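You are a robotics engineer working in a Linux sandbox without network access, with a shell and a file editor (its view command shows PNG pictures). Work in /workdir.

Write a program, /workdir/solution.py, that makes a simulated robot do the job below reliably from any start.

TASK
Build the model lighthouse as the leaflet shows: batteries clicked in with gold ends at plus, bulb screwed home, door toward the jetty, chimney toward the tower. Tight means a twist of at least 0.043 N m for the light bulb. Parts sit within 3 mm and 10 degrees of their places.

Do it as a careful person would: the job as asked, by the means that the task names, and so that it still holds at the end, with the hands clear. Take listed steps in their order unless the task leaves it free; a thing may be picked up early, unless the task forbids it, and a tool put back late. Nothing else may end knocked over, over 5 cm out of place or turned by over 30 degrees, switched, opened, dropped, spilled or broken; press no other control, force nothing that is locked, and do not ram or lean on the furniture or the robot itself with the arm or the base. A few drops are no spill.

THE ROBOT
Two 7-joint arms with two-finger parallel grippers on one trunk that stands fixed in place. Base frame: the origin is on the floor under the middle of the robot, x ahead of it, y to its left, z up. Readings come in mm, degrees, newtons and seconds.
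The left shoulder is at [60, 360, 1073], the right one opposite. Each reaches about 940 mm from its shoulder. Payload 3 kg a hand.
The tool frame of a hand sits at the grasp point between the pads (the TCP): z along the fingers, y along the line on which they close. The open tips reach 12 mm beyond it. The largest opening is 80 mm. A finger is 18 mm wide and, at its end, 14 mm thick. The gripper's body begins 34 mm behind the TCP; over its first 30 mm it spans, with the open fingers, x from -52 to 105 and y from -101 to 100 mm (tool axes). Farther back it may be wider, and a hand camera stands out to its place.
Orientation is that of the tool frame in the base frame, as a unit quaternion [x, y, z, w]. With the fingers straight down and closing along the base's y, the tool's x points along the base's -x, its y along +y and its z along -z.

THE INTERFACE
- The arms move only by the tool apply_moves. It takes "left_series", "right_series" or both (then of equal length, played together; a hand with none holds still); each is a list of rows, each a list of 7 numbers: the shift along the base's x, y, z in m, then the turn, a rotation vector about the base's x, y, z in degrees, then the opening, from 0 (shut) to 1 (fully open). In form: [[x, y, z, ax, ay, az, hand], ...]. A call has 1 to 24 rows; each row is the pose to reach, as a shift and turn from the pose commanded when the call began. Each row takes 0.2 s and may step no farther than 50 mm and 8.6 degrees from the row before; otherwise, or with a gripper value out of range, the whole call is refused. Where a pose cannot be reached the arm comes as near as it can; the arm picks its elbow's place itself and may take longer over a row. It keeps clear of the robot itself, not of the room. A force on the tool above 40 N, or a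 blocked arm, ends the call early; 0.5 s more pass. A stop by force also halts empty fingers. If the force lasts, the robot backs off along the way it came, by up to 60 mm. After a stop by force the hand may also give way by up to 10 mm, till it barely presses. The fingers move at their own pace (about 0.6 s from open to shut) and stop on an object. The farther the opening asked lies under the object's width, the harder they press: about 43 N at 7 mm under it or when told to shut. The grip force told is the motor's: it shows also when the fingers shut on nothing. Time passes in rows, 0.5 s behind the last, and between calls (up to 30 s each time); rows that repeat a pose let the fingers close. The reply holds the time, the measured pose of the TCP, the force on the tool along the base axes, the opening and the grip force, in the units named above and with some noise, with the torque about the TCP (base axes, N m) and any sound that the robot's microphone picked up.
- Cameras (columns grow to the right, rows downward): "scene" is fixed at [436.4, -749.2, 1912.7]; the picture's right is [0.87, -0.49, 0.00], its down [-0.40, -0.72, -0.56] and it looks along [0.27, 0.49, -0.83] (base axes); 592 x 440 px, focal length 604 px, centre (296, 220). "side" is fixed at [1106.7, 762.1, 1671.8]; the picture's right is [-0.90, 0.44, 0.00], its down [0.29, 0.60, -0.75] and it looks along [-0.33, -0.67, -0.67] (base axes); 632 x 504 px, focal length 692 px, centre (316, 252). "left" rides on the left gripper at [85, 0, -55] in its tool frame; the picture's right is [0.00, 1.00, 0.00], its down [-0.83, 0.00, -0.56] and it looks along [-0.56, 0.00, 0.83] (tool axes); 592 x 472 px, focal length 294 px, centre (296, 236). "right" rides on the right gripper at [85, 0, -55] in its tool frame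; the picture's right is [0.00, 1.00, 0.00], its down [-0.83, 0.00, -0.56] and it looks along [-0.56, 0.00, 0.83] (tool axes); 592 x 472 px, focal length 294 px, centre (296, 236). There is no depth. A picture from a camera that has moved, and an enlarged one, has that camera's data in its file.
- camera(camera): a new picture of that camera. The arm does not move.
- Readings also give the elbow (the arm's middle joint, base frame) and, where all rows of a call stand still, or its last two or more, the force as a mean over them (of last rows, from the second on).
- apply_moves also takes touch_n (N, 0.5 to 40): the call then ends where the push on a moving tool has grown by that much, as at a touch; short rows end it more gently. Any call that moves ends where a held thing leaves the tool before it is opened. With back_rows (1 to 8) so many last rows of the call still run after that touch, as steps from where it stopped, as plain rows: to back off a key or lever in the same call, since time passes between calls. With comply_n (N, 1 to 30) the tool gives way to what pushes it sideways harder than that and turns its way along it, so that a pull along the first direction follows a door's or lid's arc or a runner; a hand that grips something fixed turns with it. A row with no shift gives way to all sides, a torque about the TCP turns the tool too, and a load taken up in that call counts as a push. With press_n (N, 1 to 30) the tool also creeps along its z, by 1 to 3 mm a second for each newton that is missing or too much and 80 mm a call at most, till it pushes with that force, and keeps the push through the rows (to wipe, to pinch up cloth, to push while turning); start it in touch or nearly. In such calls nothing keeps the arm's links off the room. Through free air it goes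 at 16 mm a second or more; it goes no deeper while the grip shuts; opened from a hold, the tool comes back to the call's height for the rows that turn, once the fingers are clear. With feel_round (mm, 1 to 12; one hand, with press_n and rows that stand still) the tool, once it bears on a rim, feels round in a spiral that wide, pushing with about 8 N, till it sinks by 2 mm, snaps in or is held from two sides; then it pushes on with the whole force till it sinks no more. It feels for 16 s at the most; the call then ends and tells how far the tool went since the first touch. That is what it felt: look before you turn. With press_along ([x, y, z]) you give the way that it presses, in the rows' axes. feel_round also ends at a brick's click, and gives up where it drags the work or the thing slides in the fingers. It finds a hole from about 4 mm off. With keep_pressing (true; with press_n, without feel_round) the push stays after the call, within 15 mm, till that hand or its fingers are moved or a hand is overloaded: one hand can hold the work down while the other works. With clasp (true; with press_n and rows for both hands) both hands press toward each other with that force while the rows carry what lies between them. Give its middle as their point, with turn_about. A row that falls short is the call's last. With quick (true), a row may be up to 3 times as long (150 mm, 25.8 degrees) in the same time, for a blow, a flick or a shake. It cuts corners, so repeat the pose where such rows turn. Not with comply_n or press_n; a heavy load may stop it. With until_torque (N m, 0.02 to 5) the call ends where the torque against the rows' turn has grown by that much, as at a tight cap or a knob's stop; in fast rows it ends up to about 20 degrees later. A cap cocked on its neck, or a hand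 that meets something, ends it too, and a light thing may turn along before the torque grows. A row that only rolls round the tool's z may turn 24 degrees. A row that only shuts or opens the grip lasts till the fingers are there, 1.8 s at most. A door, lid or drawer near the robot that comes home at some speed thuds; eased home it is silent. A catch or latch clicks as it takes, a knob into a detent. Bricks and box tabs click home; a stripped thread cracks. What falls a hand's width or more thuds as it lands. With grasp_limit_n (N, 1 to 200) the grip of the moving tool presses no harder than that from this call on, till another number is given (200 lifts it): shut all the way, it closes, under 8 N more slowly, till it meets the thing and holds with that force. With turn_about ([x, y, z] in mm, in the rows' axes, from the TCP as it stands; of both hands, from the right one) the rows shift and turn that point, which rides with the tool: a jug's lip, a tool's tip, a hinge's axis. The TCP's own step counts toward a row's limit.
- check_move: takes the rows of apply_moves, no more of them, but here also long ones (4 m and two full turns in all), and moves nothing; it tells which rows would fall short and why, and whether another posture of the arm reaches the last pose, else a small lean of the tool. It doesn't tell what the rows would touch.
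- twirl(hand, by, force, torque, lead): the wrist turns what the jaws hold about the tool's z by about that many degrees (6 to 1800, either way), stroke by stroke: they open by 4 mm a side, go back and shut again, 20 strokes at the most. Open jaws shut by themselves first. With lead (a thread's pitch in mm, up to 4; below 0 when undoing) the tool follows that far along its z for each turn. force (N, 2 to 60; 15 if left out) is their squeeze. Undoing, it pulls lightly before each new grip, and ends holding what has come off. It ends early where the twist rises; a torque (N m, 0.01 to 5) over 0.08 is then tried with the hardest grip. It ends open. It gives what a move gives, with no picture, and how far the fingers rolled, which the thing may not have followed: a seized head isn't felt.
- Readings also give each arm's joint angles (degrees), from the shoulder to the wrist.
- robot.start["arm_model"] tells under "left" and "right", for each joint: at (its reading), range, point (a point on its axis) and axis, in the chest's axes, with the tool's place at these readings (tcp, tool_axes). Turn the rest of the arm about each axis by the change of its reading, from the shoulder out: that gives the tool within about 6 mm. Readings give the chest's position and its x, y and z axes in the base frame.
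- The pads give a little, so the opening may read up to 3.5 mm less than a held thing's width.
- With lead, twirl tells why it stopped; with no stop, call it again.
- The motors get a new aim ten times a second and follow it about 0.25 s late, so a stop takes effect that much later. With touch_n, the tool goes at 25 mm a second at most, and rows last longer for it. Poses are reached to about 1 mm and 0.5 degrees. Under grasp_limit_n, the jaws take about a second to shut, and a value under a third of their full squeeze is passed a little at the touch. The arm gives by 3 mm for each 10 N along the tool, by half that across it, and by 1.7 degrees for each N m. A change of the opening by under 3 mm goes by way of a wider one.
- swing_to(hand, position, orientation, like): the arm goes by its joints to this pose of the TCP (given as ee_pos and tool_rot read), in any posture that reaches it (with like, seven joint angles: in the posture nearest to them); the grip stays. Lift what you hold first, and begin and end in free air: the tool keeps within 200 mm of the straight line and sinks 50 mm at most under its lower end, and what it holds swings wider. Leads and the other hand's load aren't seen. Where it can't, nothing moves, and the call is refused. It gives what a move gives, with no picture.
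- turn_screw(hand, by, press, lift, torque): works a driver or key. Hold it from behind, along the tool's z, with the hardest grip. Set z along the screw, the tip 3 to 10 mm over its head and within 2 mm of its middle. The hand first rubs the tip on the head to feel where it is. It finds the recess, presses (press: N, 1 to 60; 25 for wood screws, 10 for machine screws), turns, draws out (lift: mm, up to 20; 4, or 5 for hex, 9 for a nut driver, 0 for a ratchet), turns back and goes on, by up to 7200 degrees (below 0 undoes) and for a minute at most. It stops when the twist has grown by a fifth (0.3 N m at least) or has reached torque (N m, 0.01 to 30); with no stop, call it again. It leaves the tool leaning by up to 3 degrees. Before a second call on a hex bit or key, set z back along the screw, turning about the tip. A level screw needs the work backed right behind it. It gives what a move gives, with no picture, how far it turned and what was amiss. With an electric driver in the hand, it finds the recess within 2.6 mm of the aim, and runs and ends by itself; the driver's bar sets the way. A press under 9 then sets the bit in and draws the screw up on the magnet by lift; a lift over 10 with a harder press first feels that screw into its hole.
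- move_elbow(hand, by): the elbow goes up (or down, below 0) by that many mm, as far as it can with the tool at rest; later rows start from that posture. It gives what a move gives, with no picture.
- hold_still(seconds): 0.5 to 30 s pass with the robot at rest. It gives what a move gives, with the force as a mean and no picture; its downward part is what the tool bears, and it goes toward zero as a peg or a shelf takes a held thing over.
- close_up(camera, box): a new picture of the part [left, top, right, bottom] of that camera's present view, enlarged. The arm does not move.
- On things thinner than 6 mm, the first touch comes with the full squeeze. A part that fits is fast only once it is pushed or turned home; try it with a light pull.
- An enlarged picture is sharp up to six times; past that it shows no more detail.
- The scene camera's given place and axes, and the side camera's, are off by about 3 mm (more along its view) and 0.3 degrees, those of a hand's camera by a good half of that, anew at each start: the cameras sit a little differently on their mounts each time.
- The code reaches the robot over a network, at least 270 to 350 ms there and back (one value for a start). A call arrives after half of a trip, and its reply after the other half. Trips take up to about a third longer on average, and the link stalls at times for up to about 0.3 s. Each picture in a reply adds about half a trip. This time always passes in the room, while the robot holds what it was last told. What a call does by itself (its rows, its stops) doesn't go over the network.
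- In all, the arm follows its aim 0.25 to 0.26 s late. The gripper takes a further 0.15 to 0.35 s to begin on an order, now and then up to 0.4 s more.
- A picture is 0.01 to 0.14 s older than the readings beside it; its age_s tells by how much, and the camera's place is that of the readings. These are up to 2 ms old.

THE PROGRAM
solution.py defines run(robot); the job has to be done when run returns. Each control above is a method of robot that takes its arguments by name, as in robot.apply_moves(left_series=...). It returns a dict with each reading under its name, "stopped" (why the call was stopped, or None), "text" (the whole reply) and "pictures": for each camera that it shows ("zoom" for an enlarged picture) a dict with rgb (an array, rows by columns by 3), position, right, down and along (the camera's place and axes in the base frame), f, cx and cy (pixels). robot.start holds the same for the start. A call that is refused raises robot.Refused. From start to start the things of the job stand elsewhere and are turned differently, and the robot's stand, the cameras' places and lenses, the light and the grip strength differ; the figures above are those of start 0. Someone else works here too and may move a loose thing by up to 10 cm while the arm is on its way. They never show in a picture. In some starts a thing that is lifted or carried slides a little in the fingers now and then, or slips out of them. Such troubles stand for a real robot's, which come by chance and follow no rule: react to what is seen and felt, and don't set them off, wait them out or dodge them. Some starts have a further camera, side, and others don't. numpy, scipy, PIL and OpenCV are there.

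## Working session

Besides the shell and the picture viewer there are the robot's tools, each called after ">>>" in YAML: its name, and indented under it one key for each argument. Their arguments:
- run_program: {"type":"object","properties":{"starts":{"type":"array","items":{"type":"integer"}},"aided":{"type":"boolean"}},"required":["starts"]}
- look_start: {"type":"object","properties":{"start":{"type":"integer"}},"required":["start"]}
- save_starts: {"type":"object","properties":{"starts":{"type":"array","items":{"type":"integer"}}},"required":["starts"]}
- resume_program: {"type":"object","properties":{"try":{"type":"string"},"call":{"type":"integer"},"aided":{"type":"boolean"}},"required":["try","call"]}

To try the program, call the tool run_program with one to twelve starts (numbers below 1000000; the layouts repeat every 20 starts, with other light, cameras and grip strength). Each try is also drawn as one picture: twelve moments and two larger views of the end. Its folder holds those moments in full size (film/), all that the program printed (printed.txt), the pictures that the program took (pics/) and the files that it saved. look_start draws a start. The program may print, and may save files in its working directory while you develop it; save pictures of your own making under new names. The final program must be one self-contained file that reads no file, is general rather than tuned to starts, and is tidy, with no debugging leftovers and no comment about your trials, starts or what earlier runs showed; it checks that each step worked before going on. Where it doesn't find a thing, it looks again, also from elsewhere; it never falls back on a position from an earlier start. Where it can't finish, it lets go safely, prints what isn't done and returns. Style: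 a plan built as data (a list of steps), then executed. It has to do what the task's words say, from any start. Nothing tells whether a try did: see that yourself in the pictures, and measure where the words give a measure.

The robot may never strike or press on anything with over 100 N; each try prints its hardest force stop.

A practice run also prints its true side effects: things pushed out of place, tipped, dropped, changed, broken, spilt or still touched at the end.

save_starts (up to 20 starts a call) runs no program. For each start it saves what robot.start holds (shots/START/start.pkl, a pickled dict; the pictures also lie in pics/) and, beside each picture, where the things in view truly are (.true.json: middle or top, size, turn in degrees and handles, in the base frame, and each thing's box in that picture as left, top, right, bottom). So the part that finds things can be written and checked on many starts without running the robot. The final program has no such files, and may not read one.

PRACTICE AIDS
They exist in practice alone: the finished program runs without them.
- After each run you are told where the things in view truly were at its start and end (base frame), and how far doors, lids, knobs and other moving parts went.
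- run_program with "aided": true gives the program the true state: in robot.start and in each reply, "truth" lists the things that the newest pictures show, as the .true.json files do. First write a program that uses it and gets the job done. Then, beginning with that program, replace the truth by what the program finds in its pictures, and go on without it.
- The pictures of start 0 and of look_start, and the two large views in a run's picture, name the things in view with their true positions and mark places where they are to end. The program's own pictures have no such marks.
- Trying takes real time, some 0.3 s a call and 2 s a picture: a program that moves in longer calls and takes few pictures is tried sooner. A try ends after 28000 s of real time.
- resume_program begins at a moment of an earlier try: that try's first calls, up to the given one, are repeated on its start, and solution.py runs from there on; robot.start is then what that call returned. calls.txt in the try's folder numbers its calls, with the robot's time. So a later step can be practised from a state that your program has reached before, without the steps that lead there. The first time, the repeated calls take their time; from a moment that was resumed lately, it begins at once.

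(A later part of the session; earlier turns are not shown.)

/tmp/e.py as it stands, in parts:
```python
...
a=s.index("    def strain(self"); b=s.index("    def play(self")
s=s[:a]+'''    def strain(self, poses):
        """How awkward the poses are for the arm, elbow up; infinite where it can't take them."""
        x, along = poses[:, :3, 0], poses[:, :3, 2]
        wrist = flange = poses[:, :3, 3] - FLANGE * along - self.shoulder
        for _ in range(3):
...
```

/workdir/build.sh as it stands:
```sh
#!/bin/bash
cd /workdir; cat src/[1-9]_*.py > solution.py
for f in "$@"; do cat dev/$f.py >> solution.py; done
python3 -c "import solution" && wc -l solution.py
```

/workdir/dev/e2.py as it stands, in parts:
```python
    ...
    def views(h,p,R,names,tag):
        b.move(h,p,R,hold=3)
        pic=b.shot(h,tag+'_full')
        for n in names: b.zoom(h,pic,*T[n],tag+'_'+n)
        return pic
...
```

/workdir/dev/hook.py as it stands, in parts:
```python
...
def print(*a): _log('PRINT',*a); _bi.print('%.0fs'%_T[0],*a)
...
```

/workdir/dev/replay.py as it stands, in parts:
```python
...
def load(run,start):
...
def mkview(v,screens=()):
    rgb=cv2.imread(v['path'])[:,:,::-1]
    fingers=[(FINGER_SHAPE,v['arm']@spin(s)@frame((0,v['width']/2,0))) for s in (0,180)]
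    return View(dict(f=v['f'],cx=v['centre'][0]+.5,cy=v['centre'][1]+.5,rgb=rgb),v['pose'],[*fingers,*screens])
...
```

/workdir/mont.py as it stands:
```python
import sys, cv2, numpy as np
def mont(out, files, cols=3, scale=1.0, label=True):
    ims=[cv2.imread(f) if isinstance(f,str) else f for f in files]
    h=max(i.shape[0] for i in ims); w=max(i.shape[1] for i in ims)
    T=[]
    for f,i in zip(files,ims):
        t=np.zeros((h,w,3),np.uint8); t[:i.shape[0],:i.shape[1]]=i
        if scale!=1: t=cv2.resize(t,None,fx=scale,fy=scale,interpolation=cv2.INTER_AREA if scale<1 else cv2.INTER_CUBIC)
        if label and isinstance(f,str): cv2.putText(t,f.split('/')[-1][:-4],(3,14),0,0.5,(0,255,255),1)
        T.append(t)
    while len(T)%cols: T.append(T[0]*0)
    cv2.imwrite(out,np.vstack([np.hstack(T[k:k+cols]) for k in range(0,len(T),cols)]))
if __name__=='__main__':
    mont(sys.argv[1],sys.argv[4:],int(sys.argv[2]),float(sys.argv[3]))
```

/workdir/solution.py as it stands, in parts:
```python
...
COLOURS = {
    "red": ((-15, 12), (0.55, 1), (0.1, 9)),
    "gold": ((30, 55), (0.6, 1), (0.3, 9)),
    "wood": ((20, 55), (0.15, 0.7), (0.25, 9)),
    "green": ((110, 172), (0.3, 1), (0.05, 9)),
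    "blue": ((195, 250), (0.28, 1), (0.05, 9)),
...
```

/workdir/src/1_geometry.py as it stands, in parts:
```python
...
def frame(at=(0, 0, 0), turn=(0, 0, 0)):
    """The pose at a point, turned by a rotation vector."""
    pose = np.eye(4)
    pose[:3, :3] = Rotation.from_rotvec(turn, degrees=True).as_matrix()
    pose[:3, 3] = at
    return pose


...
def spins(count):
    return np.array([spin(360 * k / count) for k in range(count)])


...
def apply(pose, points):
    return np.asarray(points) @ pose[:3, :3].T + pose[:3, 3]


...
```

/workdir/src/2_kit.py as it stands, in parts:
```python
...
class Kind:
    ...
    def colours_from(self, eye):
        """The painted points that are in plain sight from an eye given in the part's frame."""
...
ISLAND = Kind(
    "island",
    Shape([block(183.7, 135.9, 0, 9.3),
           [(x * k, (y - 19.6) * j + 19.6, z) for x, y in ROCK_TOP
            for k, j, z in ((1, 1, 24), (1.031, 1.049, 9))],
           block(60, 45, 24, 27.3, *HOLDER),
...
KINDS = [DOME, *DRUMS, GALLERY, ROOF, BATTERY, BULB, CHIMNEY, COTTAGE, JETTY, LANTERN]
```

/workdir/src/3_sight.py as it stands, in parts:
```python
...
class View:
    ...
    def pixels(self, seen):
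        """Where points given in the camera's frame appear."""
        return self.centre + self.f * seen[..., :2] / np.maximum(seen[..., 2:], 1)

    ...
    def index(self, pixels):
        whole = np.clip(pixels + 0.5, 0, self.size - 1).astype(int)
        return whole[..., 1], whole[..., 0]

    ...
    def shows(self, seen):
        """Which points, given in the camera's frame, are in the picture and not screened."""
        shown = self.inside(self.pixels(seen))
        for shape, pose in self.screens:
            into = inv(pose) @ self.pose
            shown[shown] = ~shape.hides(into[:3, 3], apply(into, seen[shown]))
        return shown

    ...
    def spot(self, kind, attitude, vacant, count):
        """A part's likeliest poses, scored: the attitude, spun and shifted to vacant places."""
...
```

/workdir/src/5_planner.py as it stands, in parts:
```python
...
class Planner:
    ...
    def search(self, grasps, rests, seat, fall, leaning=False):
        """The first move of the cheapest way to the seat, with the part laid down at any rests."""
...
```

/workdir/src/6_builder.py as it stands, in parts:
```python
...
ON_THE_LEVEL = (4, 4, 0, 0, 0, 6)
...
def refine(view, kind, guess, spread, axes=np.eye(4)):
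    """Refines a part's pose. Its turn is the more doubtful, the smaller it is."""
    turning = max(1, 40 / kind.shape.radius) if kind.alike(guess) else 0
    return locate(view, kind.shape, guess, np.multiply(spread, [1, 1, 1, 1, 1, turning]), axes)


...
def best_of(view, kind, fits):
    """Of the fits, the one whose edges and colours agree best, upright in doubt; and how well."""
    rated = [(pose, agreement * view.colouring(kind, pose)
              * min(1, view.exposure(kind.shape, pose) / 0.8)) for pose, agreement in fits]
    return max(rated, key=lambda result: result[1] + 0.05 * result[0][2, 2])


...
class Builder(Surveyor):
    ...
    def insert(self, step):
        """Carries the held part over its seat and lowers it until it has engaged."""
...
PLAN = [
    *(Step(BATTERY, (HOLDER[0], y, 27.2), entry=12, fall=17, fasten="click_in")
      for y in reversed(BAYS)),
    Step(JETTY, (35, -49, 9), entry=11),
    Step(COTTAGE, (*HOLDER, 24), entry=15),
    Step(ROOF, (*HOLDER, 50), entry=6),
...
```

```bash
cd /workdir; cat om.py; grep -n "bulb" runs/032_start26/log.txt | grep LOC | head -30; python3 om.py 4 0.6 32:26:13,61; cat dev/qstats.py; python3 dev/qstats.py 032 | tail -40
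```

```text
import sys,cv2,glob
from mont import mont
# om.py cols scale run:start:n,n ...
ims=[]
for a in sys.argv[3:]:
    r,s,ns=a.split(':')
    for n in ns.split(','):
        im=cv2.imread(f'runs/{int(r):03d}_start{s}/o{int(n):03d}.jpg'); cv2.putText(im,'s'+s,(3,45),0,0.7,(0,255,255),2); ims.append(im)
mont('v/a.png',ims,int(sys.argv[1]),float(sys.argv[2]))
53:91/43   LOC 13 identify bulb q0.91 c0.40 [ 695.3 -414.8  751.1] d [ 0.5  1.3 -0. ] [ 0. -0. -0.] 0.3s
54:91/44   LOC 14 identify bulb q0.40 c0.55 [ 609.6 -560.9  751.1] d [ 0.7  3.3 -0. ] [0. 0. 0.] 0.3s
55:91/44   LOC 15 identify bulb q0.45 c0.45 [ 608.6 -562.8  748.8] d [-0.1  1.4 -2.2] [-0.3  0.5  0. ] 0.3s
66:140/54   LOC 23 identify bulb q0.35 c1.00 [766.3 243.4 751.1] d [-0.5 -0.6 -0. ] [ 0. -0.  0.] 0.3s
67:140/54   LOC 24 identify bulb q0.35 c1.00 [767.1 244.3 751.2] d [0.3 0.4 0.1] [-0.2  0.1  0. ] 0.3s
68:140/55   LOC 25 identify bulb q0.24 c0.85 [744.  408.9 751.1] d [-0.8  0.9  0. ] [ 0. -0. -0.] 0.3s
69:140/55   LOC 26 identify bulb q0.25 c0.85 [744.  408.6 751.7] d [-0.8  0.6  0.6] [ 0.1  0.1 -0. ] 0.3s
70:140/56   LOC 27 identify bulb q0.40 c0.72 [759.  102.9 776.1] d [ 0.1  1.2 -0. ] [ 0.  -0.   0.8] 0.3s
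71:140/56   LOC 28 identify bulb q0.39 c0.72 [758.9 102.9 775.5] d [ 0.1  1.1 -0.5] [ 0.2 -0.   0.3] 0.3s
72:140/56   LOC 29 identify bulb q0.32 c0.72 [758.5 103.  776.1] d [ 1.6  1.2 -0. ] [ 0.  -0.   0.6] 0.3s
73:140/56   LOC 30 identify bulb q0.41 c0.72 [758.8 102.9 775.5] d [ 2.   1.1 -0.5] [ 0.4 -0.1  0.2] 0.3s
74:140/56   LOC 31 identify bulb q0.39 c0.93 [741.2 120.2 781. ] d [-0.3 -0.   0. ] [-0.   0.  -1.1] 0.3s
75:140/56   LOC 32 identify bulb q0.40 c0.93 [741.2 120.2 781. ] d [-0.3 -0.1  0. ] [-0.   0.  -1.2] 0.3s
76:140/56   LOC 33 identify bulb q0.40 c0.84 [759.7 121.2 772.1] d [ 0.9 -2.7  0. ] [ 0.  0. -0.] 0.3s
77:140/56   LOC 34 identify bulb q0.42 c0.84 [759.7 121.5 772.9] d [ 0.9 -2.5  0.9] [0.2 0.3 0. ] 0.3s
78:140/56   LOC 35 identify bulb q0.37 c0.84 [760.5 120.9 772. ] d [ 0.9 -0.2 -0. ] [-0.3  0.3 -0. ] 0.3s
79:140/56   LOC 36 identify bulb q0.30 c0.73 [758.7 127.4 776. ] d [-1.1  1.7 -0.7] [-0.7 -0.4 -0.5] 0.3s
80:140/56   LOC 37 identify bulb q0.35 c0.80 [755.9 124.1 776.5] d [ 0.3  0.7 -0.3] [-0.3  0.2  0.8] 0.2s
81:140/56   LOC 38 identify bulb q0.41 c0.84 [755.6 119.5 776.5] d [-0.1  0.9 -0.4] [-0.7  0.   0.9] 0.2s
82:140/56   LOC 39 identify bulb q0.29 c0.85 [759.7 116.5 776.9] d [0. 0. 0.] [-0.2  0.  -0.2] 0.2s
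83:140/56   LOC 40 identify bulb q0.34 c0.84 [764.2 119.5 776.4] d [ 0.5  0.9 -0.4] [-0.8  0.1 -1.2] 0.3s
84:140/56   LOC 41 identify bulb q0.29 c0.85 [764.5 124.9 776.3] d [ 0.7  1.3 -0.4] [-0.   0.3  0.1] 0.3s
85:140/57   LOC 42 identify bulb q0.34 c1.00 [753.   33.6 781. ] d [-0.6  0.1 -0. ] [0.  0.  1.9] 0.3s
86:140/57   LOC 43 identify bulb q0.36 c1.00 [753.   33.5 780.8] d [-0.6  0.4 -0.3] [-0.   0.6  3.2] 0.3s
87:140/57   LOC 44 identify bulb q0.32 c0.94 [756.7  28.3 781. ] d [-0.9 -0.2  0. ] [ 0.   0.  -3.7] 0.3s
88:140/57   LOC 45 identify bulb q0.33 c0.94 [756.7  28.3 780.9] d [-1.2  0.  -0.1] [ 0.3 -0.1 -2. ] 0.3s
89:140/57   LOC 46 identify bulb q0.43 c1.00 [766.9  32.1 776.1] d [-0.2  0.4 -0. ] [-0.  -0.  -1.2] 0.3s
90:140/57   LOC 47 identify bulb q0.37 c1.00 [766.9  31.8 775.7] d [-0.2  0.3 -0.4] [-0.1  0.1 -1.9] 0.3s
91:140/57   LOC 48 identify bulb q0.23 c0.84 [760.2  53.1 772.1] d [-0.5 -2.9  0. ] [ 0.  0. -0.] 0.3s
92:140/57   LOC 49 identify bulb q0.21 c0.84 [760.6  53.9 773.8] d [-0.3 -2.3  1.7] [ 1.  -0.3 -0. ] 0.3s
import re,sys,glob,collections,numpy as np
S=collections.defaultdict(list)
for r in sys.argv[1:]:
  for f in glob.glob(f'runs/{r}_start*/log.txt'):
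    for l in open(f):
        m=re.search(r'LOC (\d+) (\w+) (.*?) q([\d.]+) c([\d.]+)',l)
        if m and m[2] in('grip','set_down','try_step','click_in','screw_in','check_hold'):
            S[m[3],m[2]].append((float(m[4]),float(m[5]),f.split('/')[1],m[1]))
for k in sorted(S):
    v=S[k]; q=np.array([x[0] for x in v]); c=np.array([x[1] for x in v])
    w=min(v,key=lambda x:x[0]*(0.7+0.3*x[1]))
    print('%-16s %-10s n%3d q min %.2f p10 %.2f med %.2f | c min %.2f p10 %.2f med %.2f'%(*k,len(v),q.min(),np.quantile(q,.1),np.median(q),c.min(),np.quantile(c,.1),np.median(c)),w)
bulb             check_hold n  8 q min 0.67 p10 0.75 med 0.88 | c min 0.40 p10 0.51 med 0.62 (0.67, 0.62, '032_start23', '122')
bulb             grip       n 16 q min 0.81 p10 0.84 med 0.90 | c min 0.45 p10 0.65 med 0.78 (0.81, 0.62, '032_start26', '809')
bulb             try_step   n  8 q min 0.82 p10 0.95 med 1.00 | c min 0.55 p10 0.73 med 0.80 (0.82, 0.85, '032_start23', '123')
chimney          check_hold n  8 q min 0.93 p10 0.93 med 0.95 | c min 0.52 p10 0.52 med 0.52 (0.93, 0.52, '032_start32', '57')
chimney          grip       n 16 q min 0.89 p10 0.92 med 0.94 | c min 0.93 p10 1.00 med 1.00 (0.89, 1.0, '032_start23', '51')
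chimney          try_step   n  8 q min 0.98 p10 0.99 med 1.00 | c min 1.00 p10 1.00 med 1.00 (0.98, 1.0, '032_start32', '58')
cottage          check_hold n  8 q min 0.83 p10 0.84 med 0.86 | c min 0.70 p10 0.73 med 0.79 (0.83, 0.74, '032_start31', '45')
cottage          grip       n 16 q min 0.77 p10 0.77 med 0.79 | c min 0.91 p10 0.91 med 0.91 (0.77, 0.91, '032_start28', '43')
cottage          try_step   n  8 q min 0.77 p10 0.78 med 0.80 | c min 1.00 p10 1.00 med 1.00 (0.77, 1.0, '032_start29', '46')
dome             check_hold n  8 q min 0.86 p10 0.90 med 0.94 | c min 0.55 p10 0.66 med 0.85 (0.93, 0.55, '032_start23', '131')
dome             grip       n 16 q min 0.92 p10 0.94 med 0.95 | c min 0.70 p10 0.85 med 1.00 (0.95, 0.7, '032_start31', '91')
dome             try_step   n  8 q min 0.93 p10 0.94 med 0.95 | c min 0.90 p10 0.97 med 1.00 (0.95, 0.9, '032_start29', '120')
gallery          check_hold n  8 q min 0.74 p10 0.76 med 0.79 | c min 0.94 p10 0.96 med 0.97 (0.74, 0.97, '032_start31', '80')
gallery          grip       n 34 q min 0.81 p10 0.82 med 0.87 | c min 0.94 p10 0.94 med 1.00 (0.81, 0.94, '032_start29', '106')
gallery          set_down   n  8 q min 0.79 p10 0.80 med 0.83 | c min 0.91 p10 0.94 med 0.98 (0.79, 1.0, '032_start27', '148')
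gallery          try_step   n  8 q min 0.84 p10 0.85 med 0.89 | c min 0.93 p10 0.94 med 0.97 (0.84, 0.97, '032_start31', '81')
jetty            check_hold n  8 q min 0.89 p10 0.93 med 0.96 | c min 1.00 p10 1.00 med 1.00 (0.89, 1.0, '032_start28', '41')
jetty            grip       n 16 q min 0.73 p10 0.75 med 0.88 | c min 1.00 p10 1.00 med 1.00 (0.73, 1.0, '032_start28', '39')
jetty            try_step   n  8 q min 0.97 p10 0.98 med 0.98 | c min 1.00 p10 1.00 med 1.00 (0.97, 1.0, '032_start23', '42')
lantern          check_hold n  8 q min 0.70 p10 0.71 med 0.77 | c min 1.00 p10 1.00 med 1.00 (0.7, 1.0, '032_start31', '88')
lantern          grip       n 19 q min 0.71 p10 0.72 med 0.79 | c min 1.00 p10 1.00 med 1.00 (0.71, 1.0, '032_start23', '125')
lantern          try_step   n  8 q min 0.76 p10 0.81 med 0.92 | c min 1.00 p10 1.00 med 1.00 (0.76, 1.0, '032_start23', '128')
middling drum    check_hold n  8 q min 0.88 p10 0.94 med 0.98 | c min 1.00 p10 1.00 med 1.00 (0.88, 1.0, '032_start30', '88')
middling drum    grip       n 16 q min 0.92 p10 0.92 med 0.95 | c min 1.00 p10 1.00 med 1.00 (0.92, 1.0, '032_start29', '91')
middling drum    try_step   n  8 q min 0.99 p10 0.99 med 0.99 | c min 1.00 p10 1.00 med 1.00 (0.99, 1.0, '032_start28', '67')
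narrow drum      check_hold n  8 q min 0.98 p10 0.98 med 0.98 | c min 0.81 p10 0.81 med 0.81 (0.98, 0.81, '032_start32', '73')
narrow drum      grip       n 16 q min 0.92 p10 0.93 med 0.95 | c min 1.00 p10 1.00 med 1.00 (0.92, 1.0, '032_start29', '95')
narrow drum      try_step   n  8 q min 1.00 p10 1.00 med 1.00 | c min 1.00 p10 1.00 med 1.00 (1.0, 1.0, '032_start32', '74')
narrowest drum   check_hold n  8 q min 0.96 p10 0.97 med 0.98 | c min 1.00 p10 1.00 med 1.00 (0.96, 1.0, '032_start27', '144')
narrowest drum   grip       n 18 q min 0.19 p10 0.68 med 0.92 | c min 0.40 p10 0.82 med 1.00 (0.19, 0.4, '032_start23', '71')
narrowest drum   try_step   n  8 q min 0.99 p10 0.99 med 0.99 | c min 0.97 p10 0.97 med 0.97 (0.99, 0.97, '032_start30', '97')
roof             check_hold n  8 q min 0.95 p10 0.95 med 0.95 | c min 1.00 p10 1.00 med 1.00 (0.95, 1.0, '032_start30', '72')
roof             grip       n 19 q min 0.22 p10 0.61 med 0.95 | c min 0.40 p10 0.52 med 0.70 (0.22, 0.7, '032_start30', '47')
roof             try_step   n  8 q min 0.97 p10 0.97 med 0.98 | c min 1.00 p10 1.00 med 1.00 (0.97, 1.0, '032_start30', '73')
wide drum        check_hold n  8 q min 0.96 p10 0.97 med 0.99 | c min 0.62 p10 0.66 med 0.68 (0.96, 0.72, '032_start31', '61')
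wide drum        grip       n 19 q min 0.71 p10 0.82 med 0.90 | c min 0.84 p10 1.00 med 1.00 (0.71, 1.0, '032_start28', '60')
wide drum        try_step   n  8 q min 0.88 p10 0.89 med 0.92 | c min 0.96 p10 0.99 med 1.00 (0.88, 1.0, '032_start30', '85')
widest drum      check_hold n  8 q min 0.98 p10 0.98 med 0.99 | c min 1.00 p10 1.00 med 1.00 (0.98, 1.0, '032_start30', '80')
widest drum      grip       n 16 q min 0.97 p10 0.98 med 0.99 | c min 1.00 p10 1.00 med 1.00 (0.97, 1.0, '032_start27', '126')
widest drum      try_step   n  8 q min 0.98 p10 0.98 med 0.99 | c min 0.96 p10 0.96 med 1.00 (0.99, 0.96, '032_start29', '58')
```

View /workdir/v/a.png

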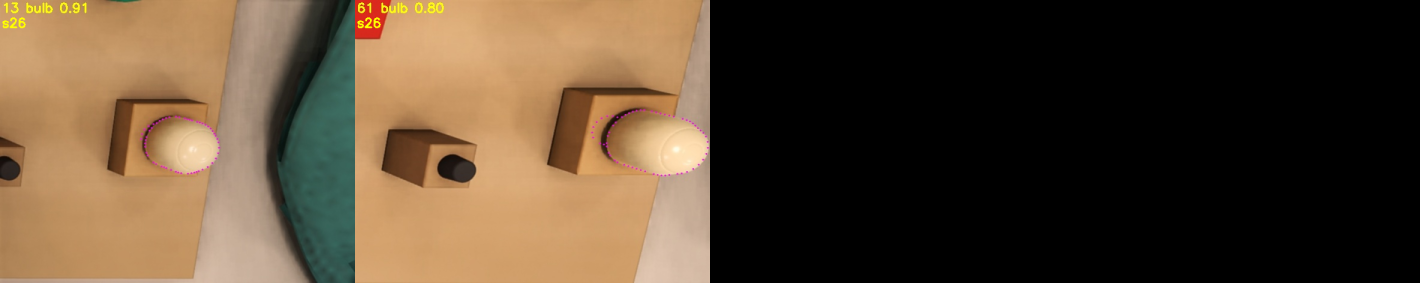

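```bash
cd /workdir; ls runs | tr '\n' ' '; ls runs/*/views.pkl | wc -l; ls shots | tr '\n' ' '; python3 - <<'E'
import cv2,glob
from mont import mont
ims=[cv2.imread(f'runs/032_start{s}/pics/000_right.png') for s in (23,26,27,28,29,30,31,32)]
mont('v/a.png',ims,4,0.6)
E
```

```text
002_start12 003_start12 004_start12 005_start12 006_start12 007_start12 008_start12 009_start12 010_start12 011_start12 012_start12 013_start0 013_start1 013_start10 013_start11 013_start2 013_start3 013_start4 013_start5 013_start6 013_start7 013_start8 013_start9 014_start0 014_start1 015_start2 015_start3 015_start4 015_start5 015_start6 015_start7 016_start13 016_start14 017_start13 018_start13 019_start13 020_start13 021_start13 022_start10 022_start11 022_start13 022_start15 022_start16 022_start17 022_start18 022_start19 022_start8 022_start9 023_start10 023_start16 023_start18 024_start18 025_start18 026_start16 026_start18 027_start1 027_start2 027_start3 028_start2 029_start1 029_start3 029_start4 030_start0 030_start1 030_start4 030_start5 031_start1 031_start2 031_start5 032_start23 032_start26 032_start27 032_start28 032_start29 032_start30 032_start31 032_start32 47
0 1 10 11 12 13 14 15 16 17 18 19 2 3 4 5 6 7 8 9 
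```

View /workdir/v/a.png

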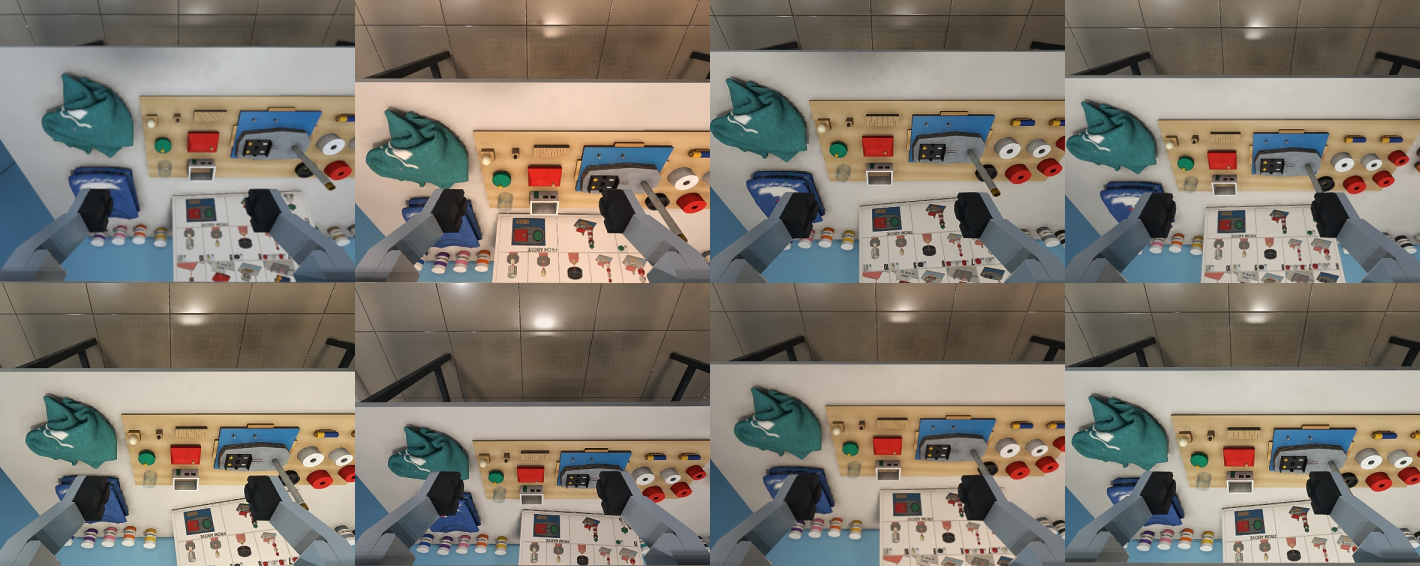

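>>> save_starts:
  starts: [1000,1001,1002,1003,1004,1005,1006,1007,1008,1009,1010,1011,1012,1013,1014,1015,1016,1017,1018,1019]

```text
shots/1000: start.pkl, pics/000_scene.true.json, pics/000_right.true.json, pics/000_left.true.json, pics/000_side.true.json
shots/1001: start.pkl, pics/000_scene.true.json, pics/000_right.true.json, pics/000_left.true.json, pics/000_side.true.json
shots/1002: start.pkl, pics/000_scene.true.json, pics/000_right.true.json, pics/000_left.true.json, pics/000_side.true.json
shots/1003: start.pkl, pics/000_scene.true.json, pics/000_right.true.json, pics/000_left.true.json, pics/000_side.true.json
shots/1004: start.pkl, pics/000_scene.true.json, pics/000_right.true.json, pics/000_left.true.json, pics/000_side.true.json
shots/1005: start.pkl, pics/000_scene.true.json, pics/000_right.true.json, pics/000_left.true.json, pics/000_side.true.json
shots/1006: start.pkl, pics/000_scene.true.json, pics/000_right.true.json, pics/000_left.true.json, pics/000_side.true.json
shots/1007: start.pkl, pics/000_scene.true.json, pics/000_right.true.json, pics/000_left.true.json, pics/000_side.true.json
shots/1008: start.pkl, pics/000_scene.true.json, pics/000_right.true.json, pics/000_left.true.json, pics/000_side.true.json
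shots/1009: start.pkl, pics/000_scene.true.json, pics/000_right.true.json, pics/000_left.true.json, pics/000_side.true.json
shots/1010: start.pkl, pics/000_scene.true.json, pics/000_right.true.json, pics/000_left.true.json, pics/000_side.true.json
shots/1011: start.pkl, pics/000_scene.true.json, pics/000_right.true.json, pics/000_left.true.json, pics/000_side.true.json
shots/1012: start.pkl, pics/000_scene.true.json, pics/000_right.true.json, pics/000_left.true.json, pics/000_side.true.json
shots/1013: start.pkl, pics/000_scene.true.json, pics/000_right.true.json, pics/000_left.true.json, pics/000_side.true.json
shots/1014: start.pkl, pics/000_scene.true.json, pics/000_right.true.json, pics/000_left.true.json, pics/000_side.true.json
shots/1015: start.pkl, pics/000_scene.true.json, pics/000_right.true.json, pics/000_left.true.json, pics/000_side.true.json
shots/1016: start.pkl, pics/000_scene.true.json, pics/000_right.true.json, pics/000_left.true.json, pics/000_side.true.json
shots/1017: start.pkl, pics/000_scene.true.json, pics/000_right.true.json, pics/000_left.true.json, pics/000_side.true.json
shots/1018: start.pkl, pics/000_scene.true.json, pics/000_right.true.json, pics/000_left.true.json, pics/000_side.true.json
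shots/1019: start.pkl, pics/000_scene.true.json, pics/000_right.true.json, pics/000_left.true.json, pics/000_side.true.json
```

>>> save_starts:
  starts: [2000,2001,2002,2003,2004,2005,2006,2007,2008,2009,2010,2011,2012,2013,2014,2015,2016,2017,2018,2019]

```text
shots/2000: start.pkl, pics/000_scene.true.json, pics/000_right.true.json, pics/000_left.true.json, pics/000_side.true.json
shots/2001: start.pkl, pics/000_scene.true.json, pics/000_right.true.json, pics/000_left.true.json, pics/000_side.true.json
shots/2002: start.pkl, pics/000_scene.true.json, pics/000_right.true.json, pics/000_left.true.json, pics/000_side.true.json
shots/2003: start.pkl, pics/000_scene.true.json, pics/000_right.true.json, pics/000_left.true.json, pics/000_side.true.json
shots/2004: start.pkl, pics/000_scene.true.json, pics/000_right.true.json, pics/000_left.true.json, pics/000_side.true.json
shots/2005: start.pkl, pics/000_scene.true.json, pics/000_right.true.json, pics/000_left.true.json, pics/000_side.true.json
shots/2006: start.pkl, pics/000_scene.true.json, pics/000_right.true.json, pics/000_left.true.json, pics/000_side.true.json
shots/2007: start.pkl, pics/000_scene.true.json, pics/000_right.true.json, pics/000_left.true.json, pics/000_side.true.json
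shots/2008: start.pkl, pics/000_scene.true.json, pics/000_right.true.json, pics/000_left.true.json, pics/000_side.true.json
shots/2009: start.pkl, pics/000_scene.true.json, pics/000_right.true.json, pics/000_left.true.json, pics/000_side.true.json
shots/2010: start.pkl, pics/000_scene.true.json, pics/000_right.true.json, pics/000_left.true.json, pics/000_side.true.json
shots/2011: start.pkl, pics/000_scene.true.json, pics/000_right.true.json, pics/000_left.true.json, pics/000_side.true.json
shots/2012: start.pkl, pics/000_scene.true.json, pics/000_right.true.json, pics/000_left.true.json, pics/000_side.true.json
shots/2013: start.pkl, pics/000_scene.true.json, pics/000_right.true.json, pics/000_left.true.json, pics/000_side.true.json
shots/2014: start.pkl, pics/000_scene.true.json, pics/000_right.true.json, pics/000_left.true.json, pics/000_side.true.json
shots/2015: start.pkl, pics/000_scene.true.json, pics/000_right.true.json, pics/000_left.true.json, pics/000_side.true.json
shots/2016: start.pkl, pics/000_scene.true.json, pics/000_right.true.json, pics/000_left.true.json, pics/000_side.true.json
shots/2017: start.pkl, pics/000_scene.true.json, pics/000_right.true.json, pics/000_left.true.json, pics/000_side.true.json
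shots/2018: start.pkl, pics/000_scene.true.json, pics/000_right.true.json, pics/000_left.true.json, pics/000_side.true.json
shots/2019: start.pkl, pics/000_scene.true.json, pics/000_right.true.json, pics/000_left.true.json, pics/000_side.true.json
```

```bash
cd /workdir; cat > dev/wb.py <<'E'
import cv2,glob,numpy as np,sys
sys.path.insert(0,'/workdir')
from mont import mont
np.set_printoptions(precision=2,suppress=True)
def white(rgb):
    p=rgb.reshape(-1,3).astype(float); m=p.min(1)
    w=np.median(p[m>=np.quantile(m,0.85)],axis=0); return w
rows=[]
for d in sorted(glob.glob('shots/*'))+sorted(glob.glob('runs/032*')):
    for s in('right','left'):
        f=d+f'/pics/000_{s}.png'; im=cv2.imread(f)[:,:,::-1]; w=white(im)
        sharp=cv2.Laplacian(im.astype(np.float32).mean(2),-1).std()
        rows.append((w[2]/w[0],w[1]/w[0],w.max(),sharp,f))
rows.sort()
for r in rows[:8]+rows[len(rows)//2:len(rows)//2+1]+rows[-6:]: print('b/r %.2f g/r %.2f max %d sharp %.1f'%r[:4],r[4])
print('bright',np.quantile([r[2] for r in rows],[0,.05,.5,.95,1]))
by=sorted(rows,key=lambda r:r[2])
sel=rows[:3]+rows[-3:]+by[:3]+by[-3:]
mont('v/a.png',[cv2.imread(r[4]) for r in sel],4,0.6); print([r[4] for r in sel])
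E
python3 dev/wb.py
```

```text
b/r 0.77 g/r 0.87 max 239 sharp 29.5 runs/032_start26/pics/000_right.png
b/r 0.81 g/r 0.92 max 223 sharp 42.5 shots/1018/pics/000_right.png
b/r 0.82 g/r 0.92 max 216 sharp 11.4 shots/1007/pics/000_right.png
b/r 0.83 g/r 0.90 max 229 sharp 24.7 runs/032_start26/pics/000_left.png
b/r 0.83 g/r 0.92 max 175 sharp 13.0 shots/1003/pics/000_left.png
b/r 0.83 g/r 0.92 max 224 sharp 14.6 shots/1004/pics/000_right.png
b/r 0.83 g/r 0.91 max 201 sharp 27.0 shots/2014/pics/000_right.png
b/r 0.84 g/r 0.92 max 216 sharp 11.7 shots/1009/pics/000_left.png
b/r 0.90 g/r 0.96 max 231 sharp 36.1 shots/1019/pics/000_left.png
b/r 0.99 g/r 1.01 max 237 sharp 52.9 shots/4/pics/000_left.png
b/r 0.99 g/r 1.00 max 188 sharp 10.5 runs/032_start23/pics/000_right.png
b/r 1.01 g/r 1.03 max 186 sharp 18.0 shots/9/pics/000_right.png
b/r 1.01 g/r 1.03 max 205 sharp 13.6 shots/1016/pics/000_right.png
b/r 1.02 g/r 1.04 max 206 sharp 41.0 shots/10/pics/000_left.png
b/r 1.26 g/r 1.20 max 219 sharp 18.1 shots/1010/pics/000_right.png
bright [156.  181.5 209.  237.5 255. ]
['runs/032_start26/pics/000_right.png', 'shots/1018/pics/000_right.png', 'shots/1007/pics/000_right.png', 'shots/1016/pics/000_right.png', 'shots/10/pics/000_left.png', 'shots/1010/pics/000_right.png', 'shots/2013/pics/000_left.png', 'shots/1006/pics/000_left.png', 'shots/2008/pics/000_left.png', 'shots/6/pics/000_right.png', 'shots/16/pics/000_right.png', 'shots/2000/pics/000_right.png']
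```

View /workdir/v/a.png

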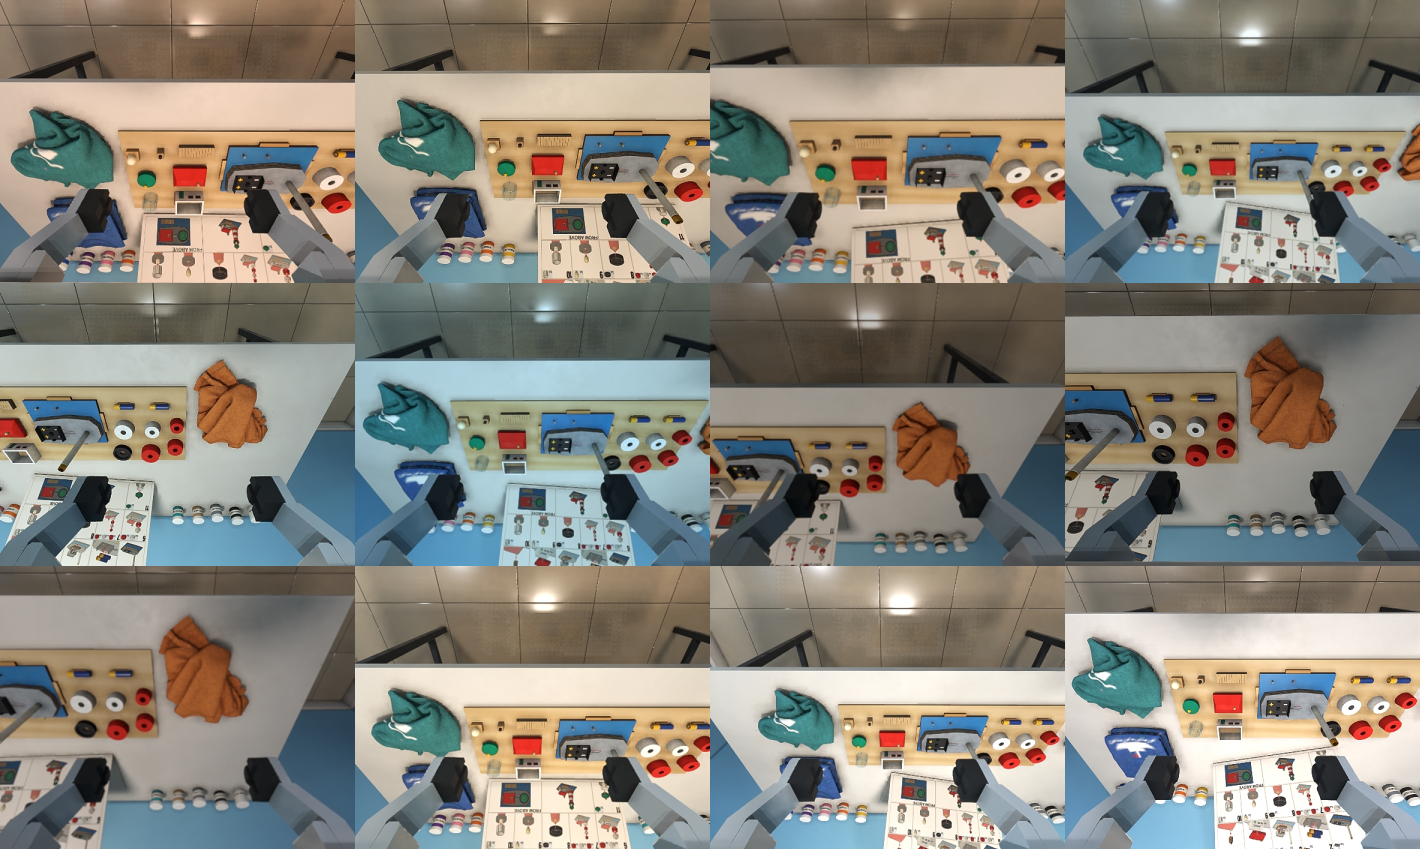

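```bash
cd /workdir; cat > dev/cs.py <<'E'
from replay import *
import collections
def white(rgb):
    p=rgb.reshape(-1,3).astype(float); m=p.min(1)
    return np.median(p[m>=np.quantile(m,0.85)],axis=0)
out=[]; seen=set()
for f in sorted(glob.glob('/workdir/runs/*/views.pkl'),reverse=True):
    run,start=map(int,re.search(r'(\d+)_start(\d+)',f).groups())
    if start in seen: continue
    try: V,I,log=load(run,start)
    except Exception as e: print('skip',run,start,repr(e)[:60]); continue
    seen.add(start)
    W={s:white(cv2.imread(f'/workdir/runs/{run:03d}_start{start}/pics/000_{s}.png')[:,:,::-1]) for s in('left','right')}
    wholes=[v for v in V if not v['zoom']][1:3]
    got=[(ISLAND,I,None)]
    for l in log:
        if ' PLAN ' in l: break
        m=re.search(r'LOC (\d+) (\w+) (.*?) q([\d.]+) c([\d.]+) \[(.*?)\]',l)
        if not m or m[3]=='island' or float(m[4])<0.72: continue
        kind=[k for k in KINDS if k.name==m[3]][0]; at=np.array(m[6].split(),float)
        if any(norm(at-p[:3,3])<10 for _,p,_ in got) or abs(at[2]-I[2,3])>5: continue
        v=[v for v in V if v['n']<=int(m[1])][-1]; view=mkview(v)
        if kind.symmetry:
            gs=view.spot(kind,frame((0,0,at[2])),None,1)
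            if not gs: continue
            pose,q=best_of(view,kind,[refine(view,kind,gs[0][1]@t,ON_THE_LEVEL) for t in spins(2)])
            if q<0.4 or norm(pose[:3,3]-at)>4: continue
        else: pose=frame(at)
        got.append((kind,pose,v))
    wv=[(v,mkview(v)) for v in wholes]
    for kind,pose,v in got:
        for tag,(vv,view) in [('whole',x) for x in wv]+([('close',(v,mkview(v)))] if v else []):
            place=inv(view.pose)@pose
            for colour,points in kind.colours_from(inv(place)[:3,3]):
                s=apply(place,points); px=view.pixels(s[view.shows(s)])
                if len(px) and (tag=='close' or vv['side']==(v or vv)['side']):
                    w=W[vv['side']]
                    out.append((kind.name,colour,tag,start,view.image[view.index(px)],w,np.quantile(view.image.max(2),0.6),np.quantile((view.image/w).max(2),0.6)))
    print(run,start,len(got),flush=True)
pickle.dump(out,open('/workdir/dev/cs.pkl','wb'))
E
cd dev; time python3 cs.py
```

```text
Traceback (most recent call last):
  File "/workdir/dev/cs.py", line 39, in <module>
    print(run,start,len(got),flush=True)
    ~~~~~^^^^^^^^^^^^^^^^^^^^^^^^^^^^^^^
TypeError: print() got an unexpected keyword argument 'flush'

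real	0m15.550s
user	0m11.162s
sys	0m0.922s
```

```bash
cd /workdir; ./build.sh; cd dev; time python3 cs.py | tr '\n' ';'
cat > cs2.py <<'E'
import pickle,numpy as np,cv2,collections,sys
sys.path.insert(0,'/workdir')
from solution import COLOURS
D=pickle.load(open('/workdir/dev/cs.pkl','rb'))
S=collections.defaultdict(list)
for name,colour,tag,start,rgb,w,q,qw in D:
    row=[]
    for im,ref in((rgb,q),(rgb/w,qw)):
        h,s,v=cv2.cvtColor((im/ref).astype(np.float32)[None],cv2.COLOR_RGB2HSV)[0].T
        h=(h+15)%360-15
        ok=np.all([(lo<=t)&(t<=hi) for t,(lo,hi) in zip((h,s,v),COLOURS[colour])],axis=0)
        row+=[np.median(h),np.median(s),np.median(v),ok.mean()]
    S[name if 'drum' not in name else 'drum',colour,tag].append(row)
for k in sorted(S):
    a=np.array(S[k]); Q=lambda j,f:'/'.join(f%x for x in np.quantile(a[:,j],[.02,.5,.98]))
    print('%-8s %-5s %-5s n%3d'%(*k,len(a)),'raw s',Q(1,'%.2f'),'ok',Q(3,'%.2f'),'| wb h',Q(4,'%.0f'),'s',Q(5,'%.2f'),'v',Q(6,'%.2f'),'ok',Q(7,'%.2f'))
E
python3 cs2.py
```

```text
1822 solution.py
32 32 16;32 31 16;32 30 16;32 29 16;32 28 16;32 27 16;32 26 16;32 23 16;31 5 16;31 2 16;31 1 16;30 4 16;30 0 16;skip 29 3 AssertionError((0, 238));skip 27 3 AssertionError((0, 152));skip 26 18 AssertionError((0, 290));skip 26 16 AssertionError((0, 265));skip 25 18 AssertionError((0, 67));skip 23 18 AssertionError((0, 121));skip 23 16 AssertionError((0, 121));skip 23 10 AssertionError((0, 157));skip 22 9 AssertionError((0, 96));skip 22 8 AssertionError((0, 104));skip 22 19 AssertionError((0, 40));skip 22 18 AssertionError((0, 40));skip 22 17 AssertionError((0, 72));skip 22 16 AssertionError((0, 72));skip 22 15 AssertionError((0, 97));skip 22 13 AssertionError((0, 94));skip 22 11 AssertionError((0, 142));skip 22 10 AssertionError((0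, 148));skip 16 14 AssertionError((0, 94));skip 16 13 AssertionError((0, 212));skip 15 7 AssertionError((0, 102));skip 15 6 AssertionError((0, 95));skip 15 3 AssertionError((0, 85));battery  blue  close n 26 raw s 0.62/0.69/0.74 ok 1.00/1.00/1.00 | wb h 223/223/224 s 0.69/0.72/0.75 v 0.61/0.64/0.67 ok 1.00/1.00/1.00
battery  blue  whole n 26 raw s 0.48/0.61/0.68 ok 1.00/1.00/1.00 | wb h 224/225/228 s 0.57/0.66/0.69 v 0.58/0.64/0.70 ok 1.00/1.00/1.00
battery  gold  close n 26 raw s 0.80/0.82/0.85 ok 1.00/1.00/1.00 | wb h 43/44/46 s 0.79/0.80/0.81 v 1.07/1.09/1.10 ok 1.00/1.00/1.00
battery  gold  whole n 26 raw s 0.75/0.79/0.83 ok 1.00/1.00/1.00 | wb h 42/44/45 s 0.73/0.77/0.80 v 1.08/1.15/1.21 ok 1.00/1.00/1.00
bulb     white close n 13 raw s 0.14/0.19/0.31 ok 0.16/0.67/0.67 | wb h 52/54/58 s 0.10/0.12/0.14 v 1.17/1.20/1.22 ok 0.67/0.67/0.75
bulb     white whole n 13 raw s 0.13/0.20/0.30 ok 0.48/0.67/0.73 | wb h 50/53/62 s 0.09/0.12/0.13 v 1.17/1.22/1.31 ok 0.67/0.67/0.81
chimney  black close n 13 raw s 0.08/0.12/0.28 ok 1.00/1.00/1.00 | wb h 23/126/245 s 0.07/0.08/0.12 v 0.18/0.20/0.23 ok 1.00/1.00/1.00
chimney  black whole n 13 raw s 0.40/0.44/0.56 ok 0.88/1.00/1.00 | wb h 25/29/33 s 0.37/0.39/0.44 v 0.24/0.29/0.41 ok 0.88/1.00/1.00
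chimney  wood  close n 13 raw s 0.43/0.47/0.55 ok 1.00/1.00/1.00 | wb h 32/32/35 s 0.40/0.43/0.43 v 0.83/0.84/0.84 ok 1.00/1.00/1.00
chimney  wood  whole n 13 raw s 0.42/0.47/0.54 ok 0.83/1.00/1.00 | wb h 31/32/34 s 0.39/0.42/0.44 v 0.71/0.76/0.79 ok 0.83/1.00/1.00
cottage  green close n 13 raw s 0.34/0.40/0.46 ok 1.00/1.00/1.00 | wb h 147/152/155 s 0.37/0.43/0.47 v 0.26/0.27/0.31 ok 1.00/1.00/1.00
cottage  green whole n 13 raw s 0.21/0.31/0.44 ok 0.00/0.00/0.00 | wb h 36/65/107 s 0.20/0.27/0.34 v 0.23/0.30/0.45 ok 0.00/0.00/0.00
cottage  white close n 13 raw s 0.02/0.04/0.17 ok 1.00/1.00/1.00 | wb h 207/214/219 s 0.04/0.05/0.06 v 1.22/1.26/1.28 ok 1.00/1.00/1.00
cottage  white whole n 13 raw s 0.03/0.05/0.14 ok 1.00/1.00/1.00 | wb h 199/215/220 s 0.02/0.04/0.08 v 1.27/1.38/1.46 ok 1.00/1.00/1.00
dome     gold  close n 13 raw s 0.82/0.88/0.91 ok 1.00/1.00/1.00 | wb h 49/50/51 s 0.81/0.87/0.89 v 1.15/1.18/1.21 ok 1.00/1.00/1.00
dome     gold  whole n 13 raw s 0.67/0.72/0.76 ok 0.50/0.75/1.00 | wb h 50/53/56 s 0.64/0.68/0.72 v 1.05/1.11/1.21 ok 0.50/0.50/0.94
dome     green close n 13 raw s 0.79/0.82/0.83 ok 1.00/1.00/1.00 | wb h 162/163/163 s 0.81/0.83/0.84 v 0.63/0.66/0.69 ok 1.00/1.00/1.00
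dome     green whole n 13 raw s 0.74/0.80/0.83 ok 0.73/0.91/1.00 | wb h 160/163/164 s 0.75/0.81/0.84 v 0.67/0.69/0.72 ok 0.75/0.91/1.00
drum     red   close n 39 raw s 0.79/0.82/0.85 ok 1.00/1.00/1.00 | wb h 2/3/3 s 0.79/0.81/0.82 v 1.01/1.05/1.07 ok 1.00/1.00/1.00
drum     red   whole n 39 raw s 0.79/0.83/0.86 ok 0.88/0.95/1.00 | wb h 2/3/3 s 0.79/0.81/0.83 v 1.04/1.09/1.16 ok 0.89/0.95/1.00
drum     white close n 26 raw s 0.02/0.05/0.19 ok 0.76/0.85/0.95 | wb h 207/214/218 s 0.04/0.05/0.06 v 1.22/1.27/1.31 ok 0.80/0.90/1.00
drum     white whole n 26 raw s 0.01/0.04/0.18 ok 0.80/0.90/1.00 | wb h 207/213/219 s 0.04/0.05/0.08 v 1.24/1.31/1.40 ok 0.80/0.90/1.00
gallery  black close n 13 raw s 0.04/0.08/0.24 ok 1.00/1.00/1.00 | wb h 60/256/293 s 0.04/0.05/0.06 v 0.23/0.25/0.26 ok 1.00/1.00/1.00
gallery  black whole n 13 raw s 0.07/0.13/0.28 ok 0.91/1.00/1.00 | wb h 23/36/275 s 0.05/0.06/0.09 v 0.25/0.27/0.30 ok 0.91/1.00/1.00
island   blue  whole n 26 raw s 0.41/0.56/0.66 ok 0.90/1.00/1.00 | wb h 207/210/213 s 0.51/0.60/0.68 v 0.94/0.97/1.08 ok 1.00/1.00/1.00
island   grey  whole n 26 raw s 0.01/0.05/0.13 ok 1.00/1.00/1.00 | wb h 210/212/216 s 0.08/0.11/0.12 v 0.85/0.89/0.95 ok 1.00/1.00/1.00
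jetty    wood  close n 13 raw s 0.40/0.45/0.53 ok 1.00/1.00/1.00 | wb h 33/34/35 s 0.38/0.39/0.41 v 0.86/0.87/0.91 ok 1.00/1.00/1.00
jetty    wood  whole n 13 raw s 0.39/0.44/0.52 ok 1.00/1.00/1.00 | wb h 32/34/34 s 0.37/0.38/0.39 v 0.69/0.73/0.76 ok 1.00/1.00/1.00
roof     red   close n 13 raw s 0.82/0.84/0.86 ok 1.00/1.00/1.00 | wb h 2/2/3 s 0.81/0.82/0.84 v 1.01/1.01/1.03 ok 1.00/1.00/1.00
roof     red   whole n 13 raw s 0.82/0.84/0.87 ok 1.00/1.00/1.00 | wb h 2/3/3 s 0.81/0.82/0.84 v 1.01/1.04/1.07 ok 1.00/1.00/1.00
roof     wood  close n 13 raw s 0.32/0.37/0.45 ok 1.00/1.00/1.00 | wb h 39/40/42 s 0.29/0.31/0.33 v 1.04/1.08/1.10 ok 1.00/1.00/1.00
roof     wood  whole n 13 raw s 0.42/0.46/0.58 ok 0.50/1.00/1.00 | wb h 21/23/28 s 0.37/0.40/0.48 v 1.06/1.15/1.22 ok 0.50/0.75/1.00
real	2m16.202s
user	2m14.760s
sys	0m8.342s
```

```bash
cd /workdir/dev; cat > cs3.py <<'E'
from replay import *
from mont import mont
def white(rgb):
    p=rgb.reshape(-1,3).astype(float); m=p.min(1)
    return np.median(p[m>=np.quantile(m,0.85)],axis=0)
ims=[]
for run,start in((32,26),(32,23),(32,31)):
    V,I,log=load(run,start)
    for v in [v for v in V if not v['zoom']][1:3]:
        w=white(cv2.imread(f'/workdir/runs/{run:03d}_start{start}/pics/000_{v["side"]}.png')[:,:,::-1])
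        view=mkview(v); im=(view.image*w.mean()/w).astype(np.float32)
        s=cv2.cvtColor(im,cv2.COLOR_RGB2HSV)[...,1]
        q=np.zeros(s.shape+(3,),np.uint8); q[s<0.35]=(0,0,160); q[s<0.3]=(0,128,255); q[s<0.25]=(0,255,255); q[s<0.2]=(255,255,255)
        ims+=[np.clip(im,0,255).astype(np.uint8)[:,:,::-1].copy(),q]
mont('/workdir/v/a.png',ims,4,0.65)
E
python3 cs3.py
```

```text
(no output)
```

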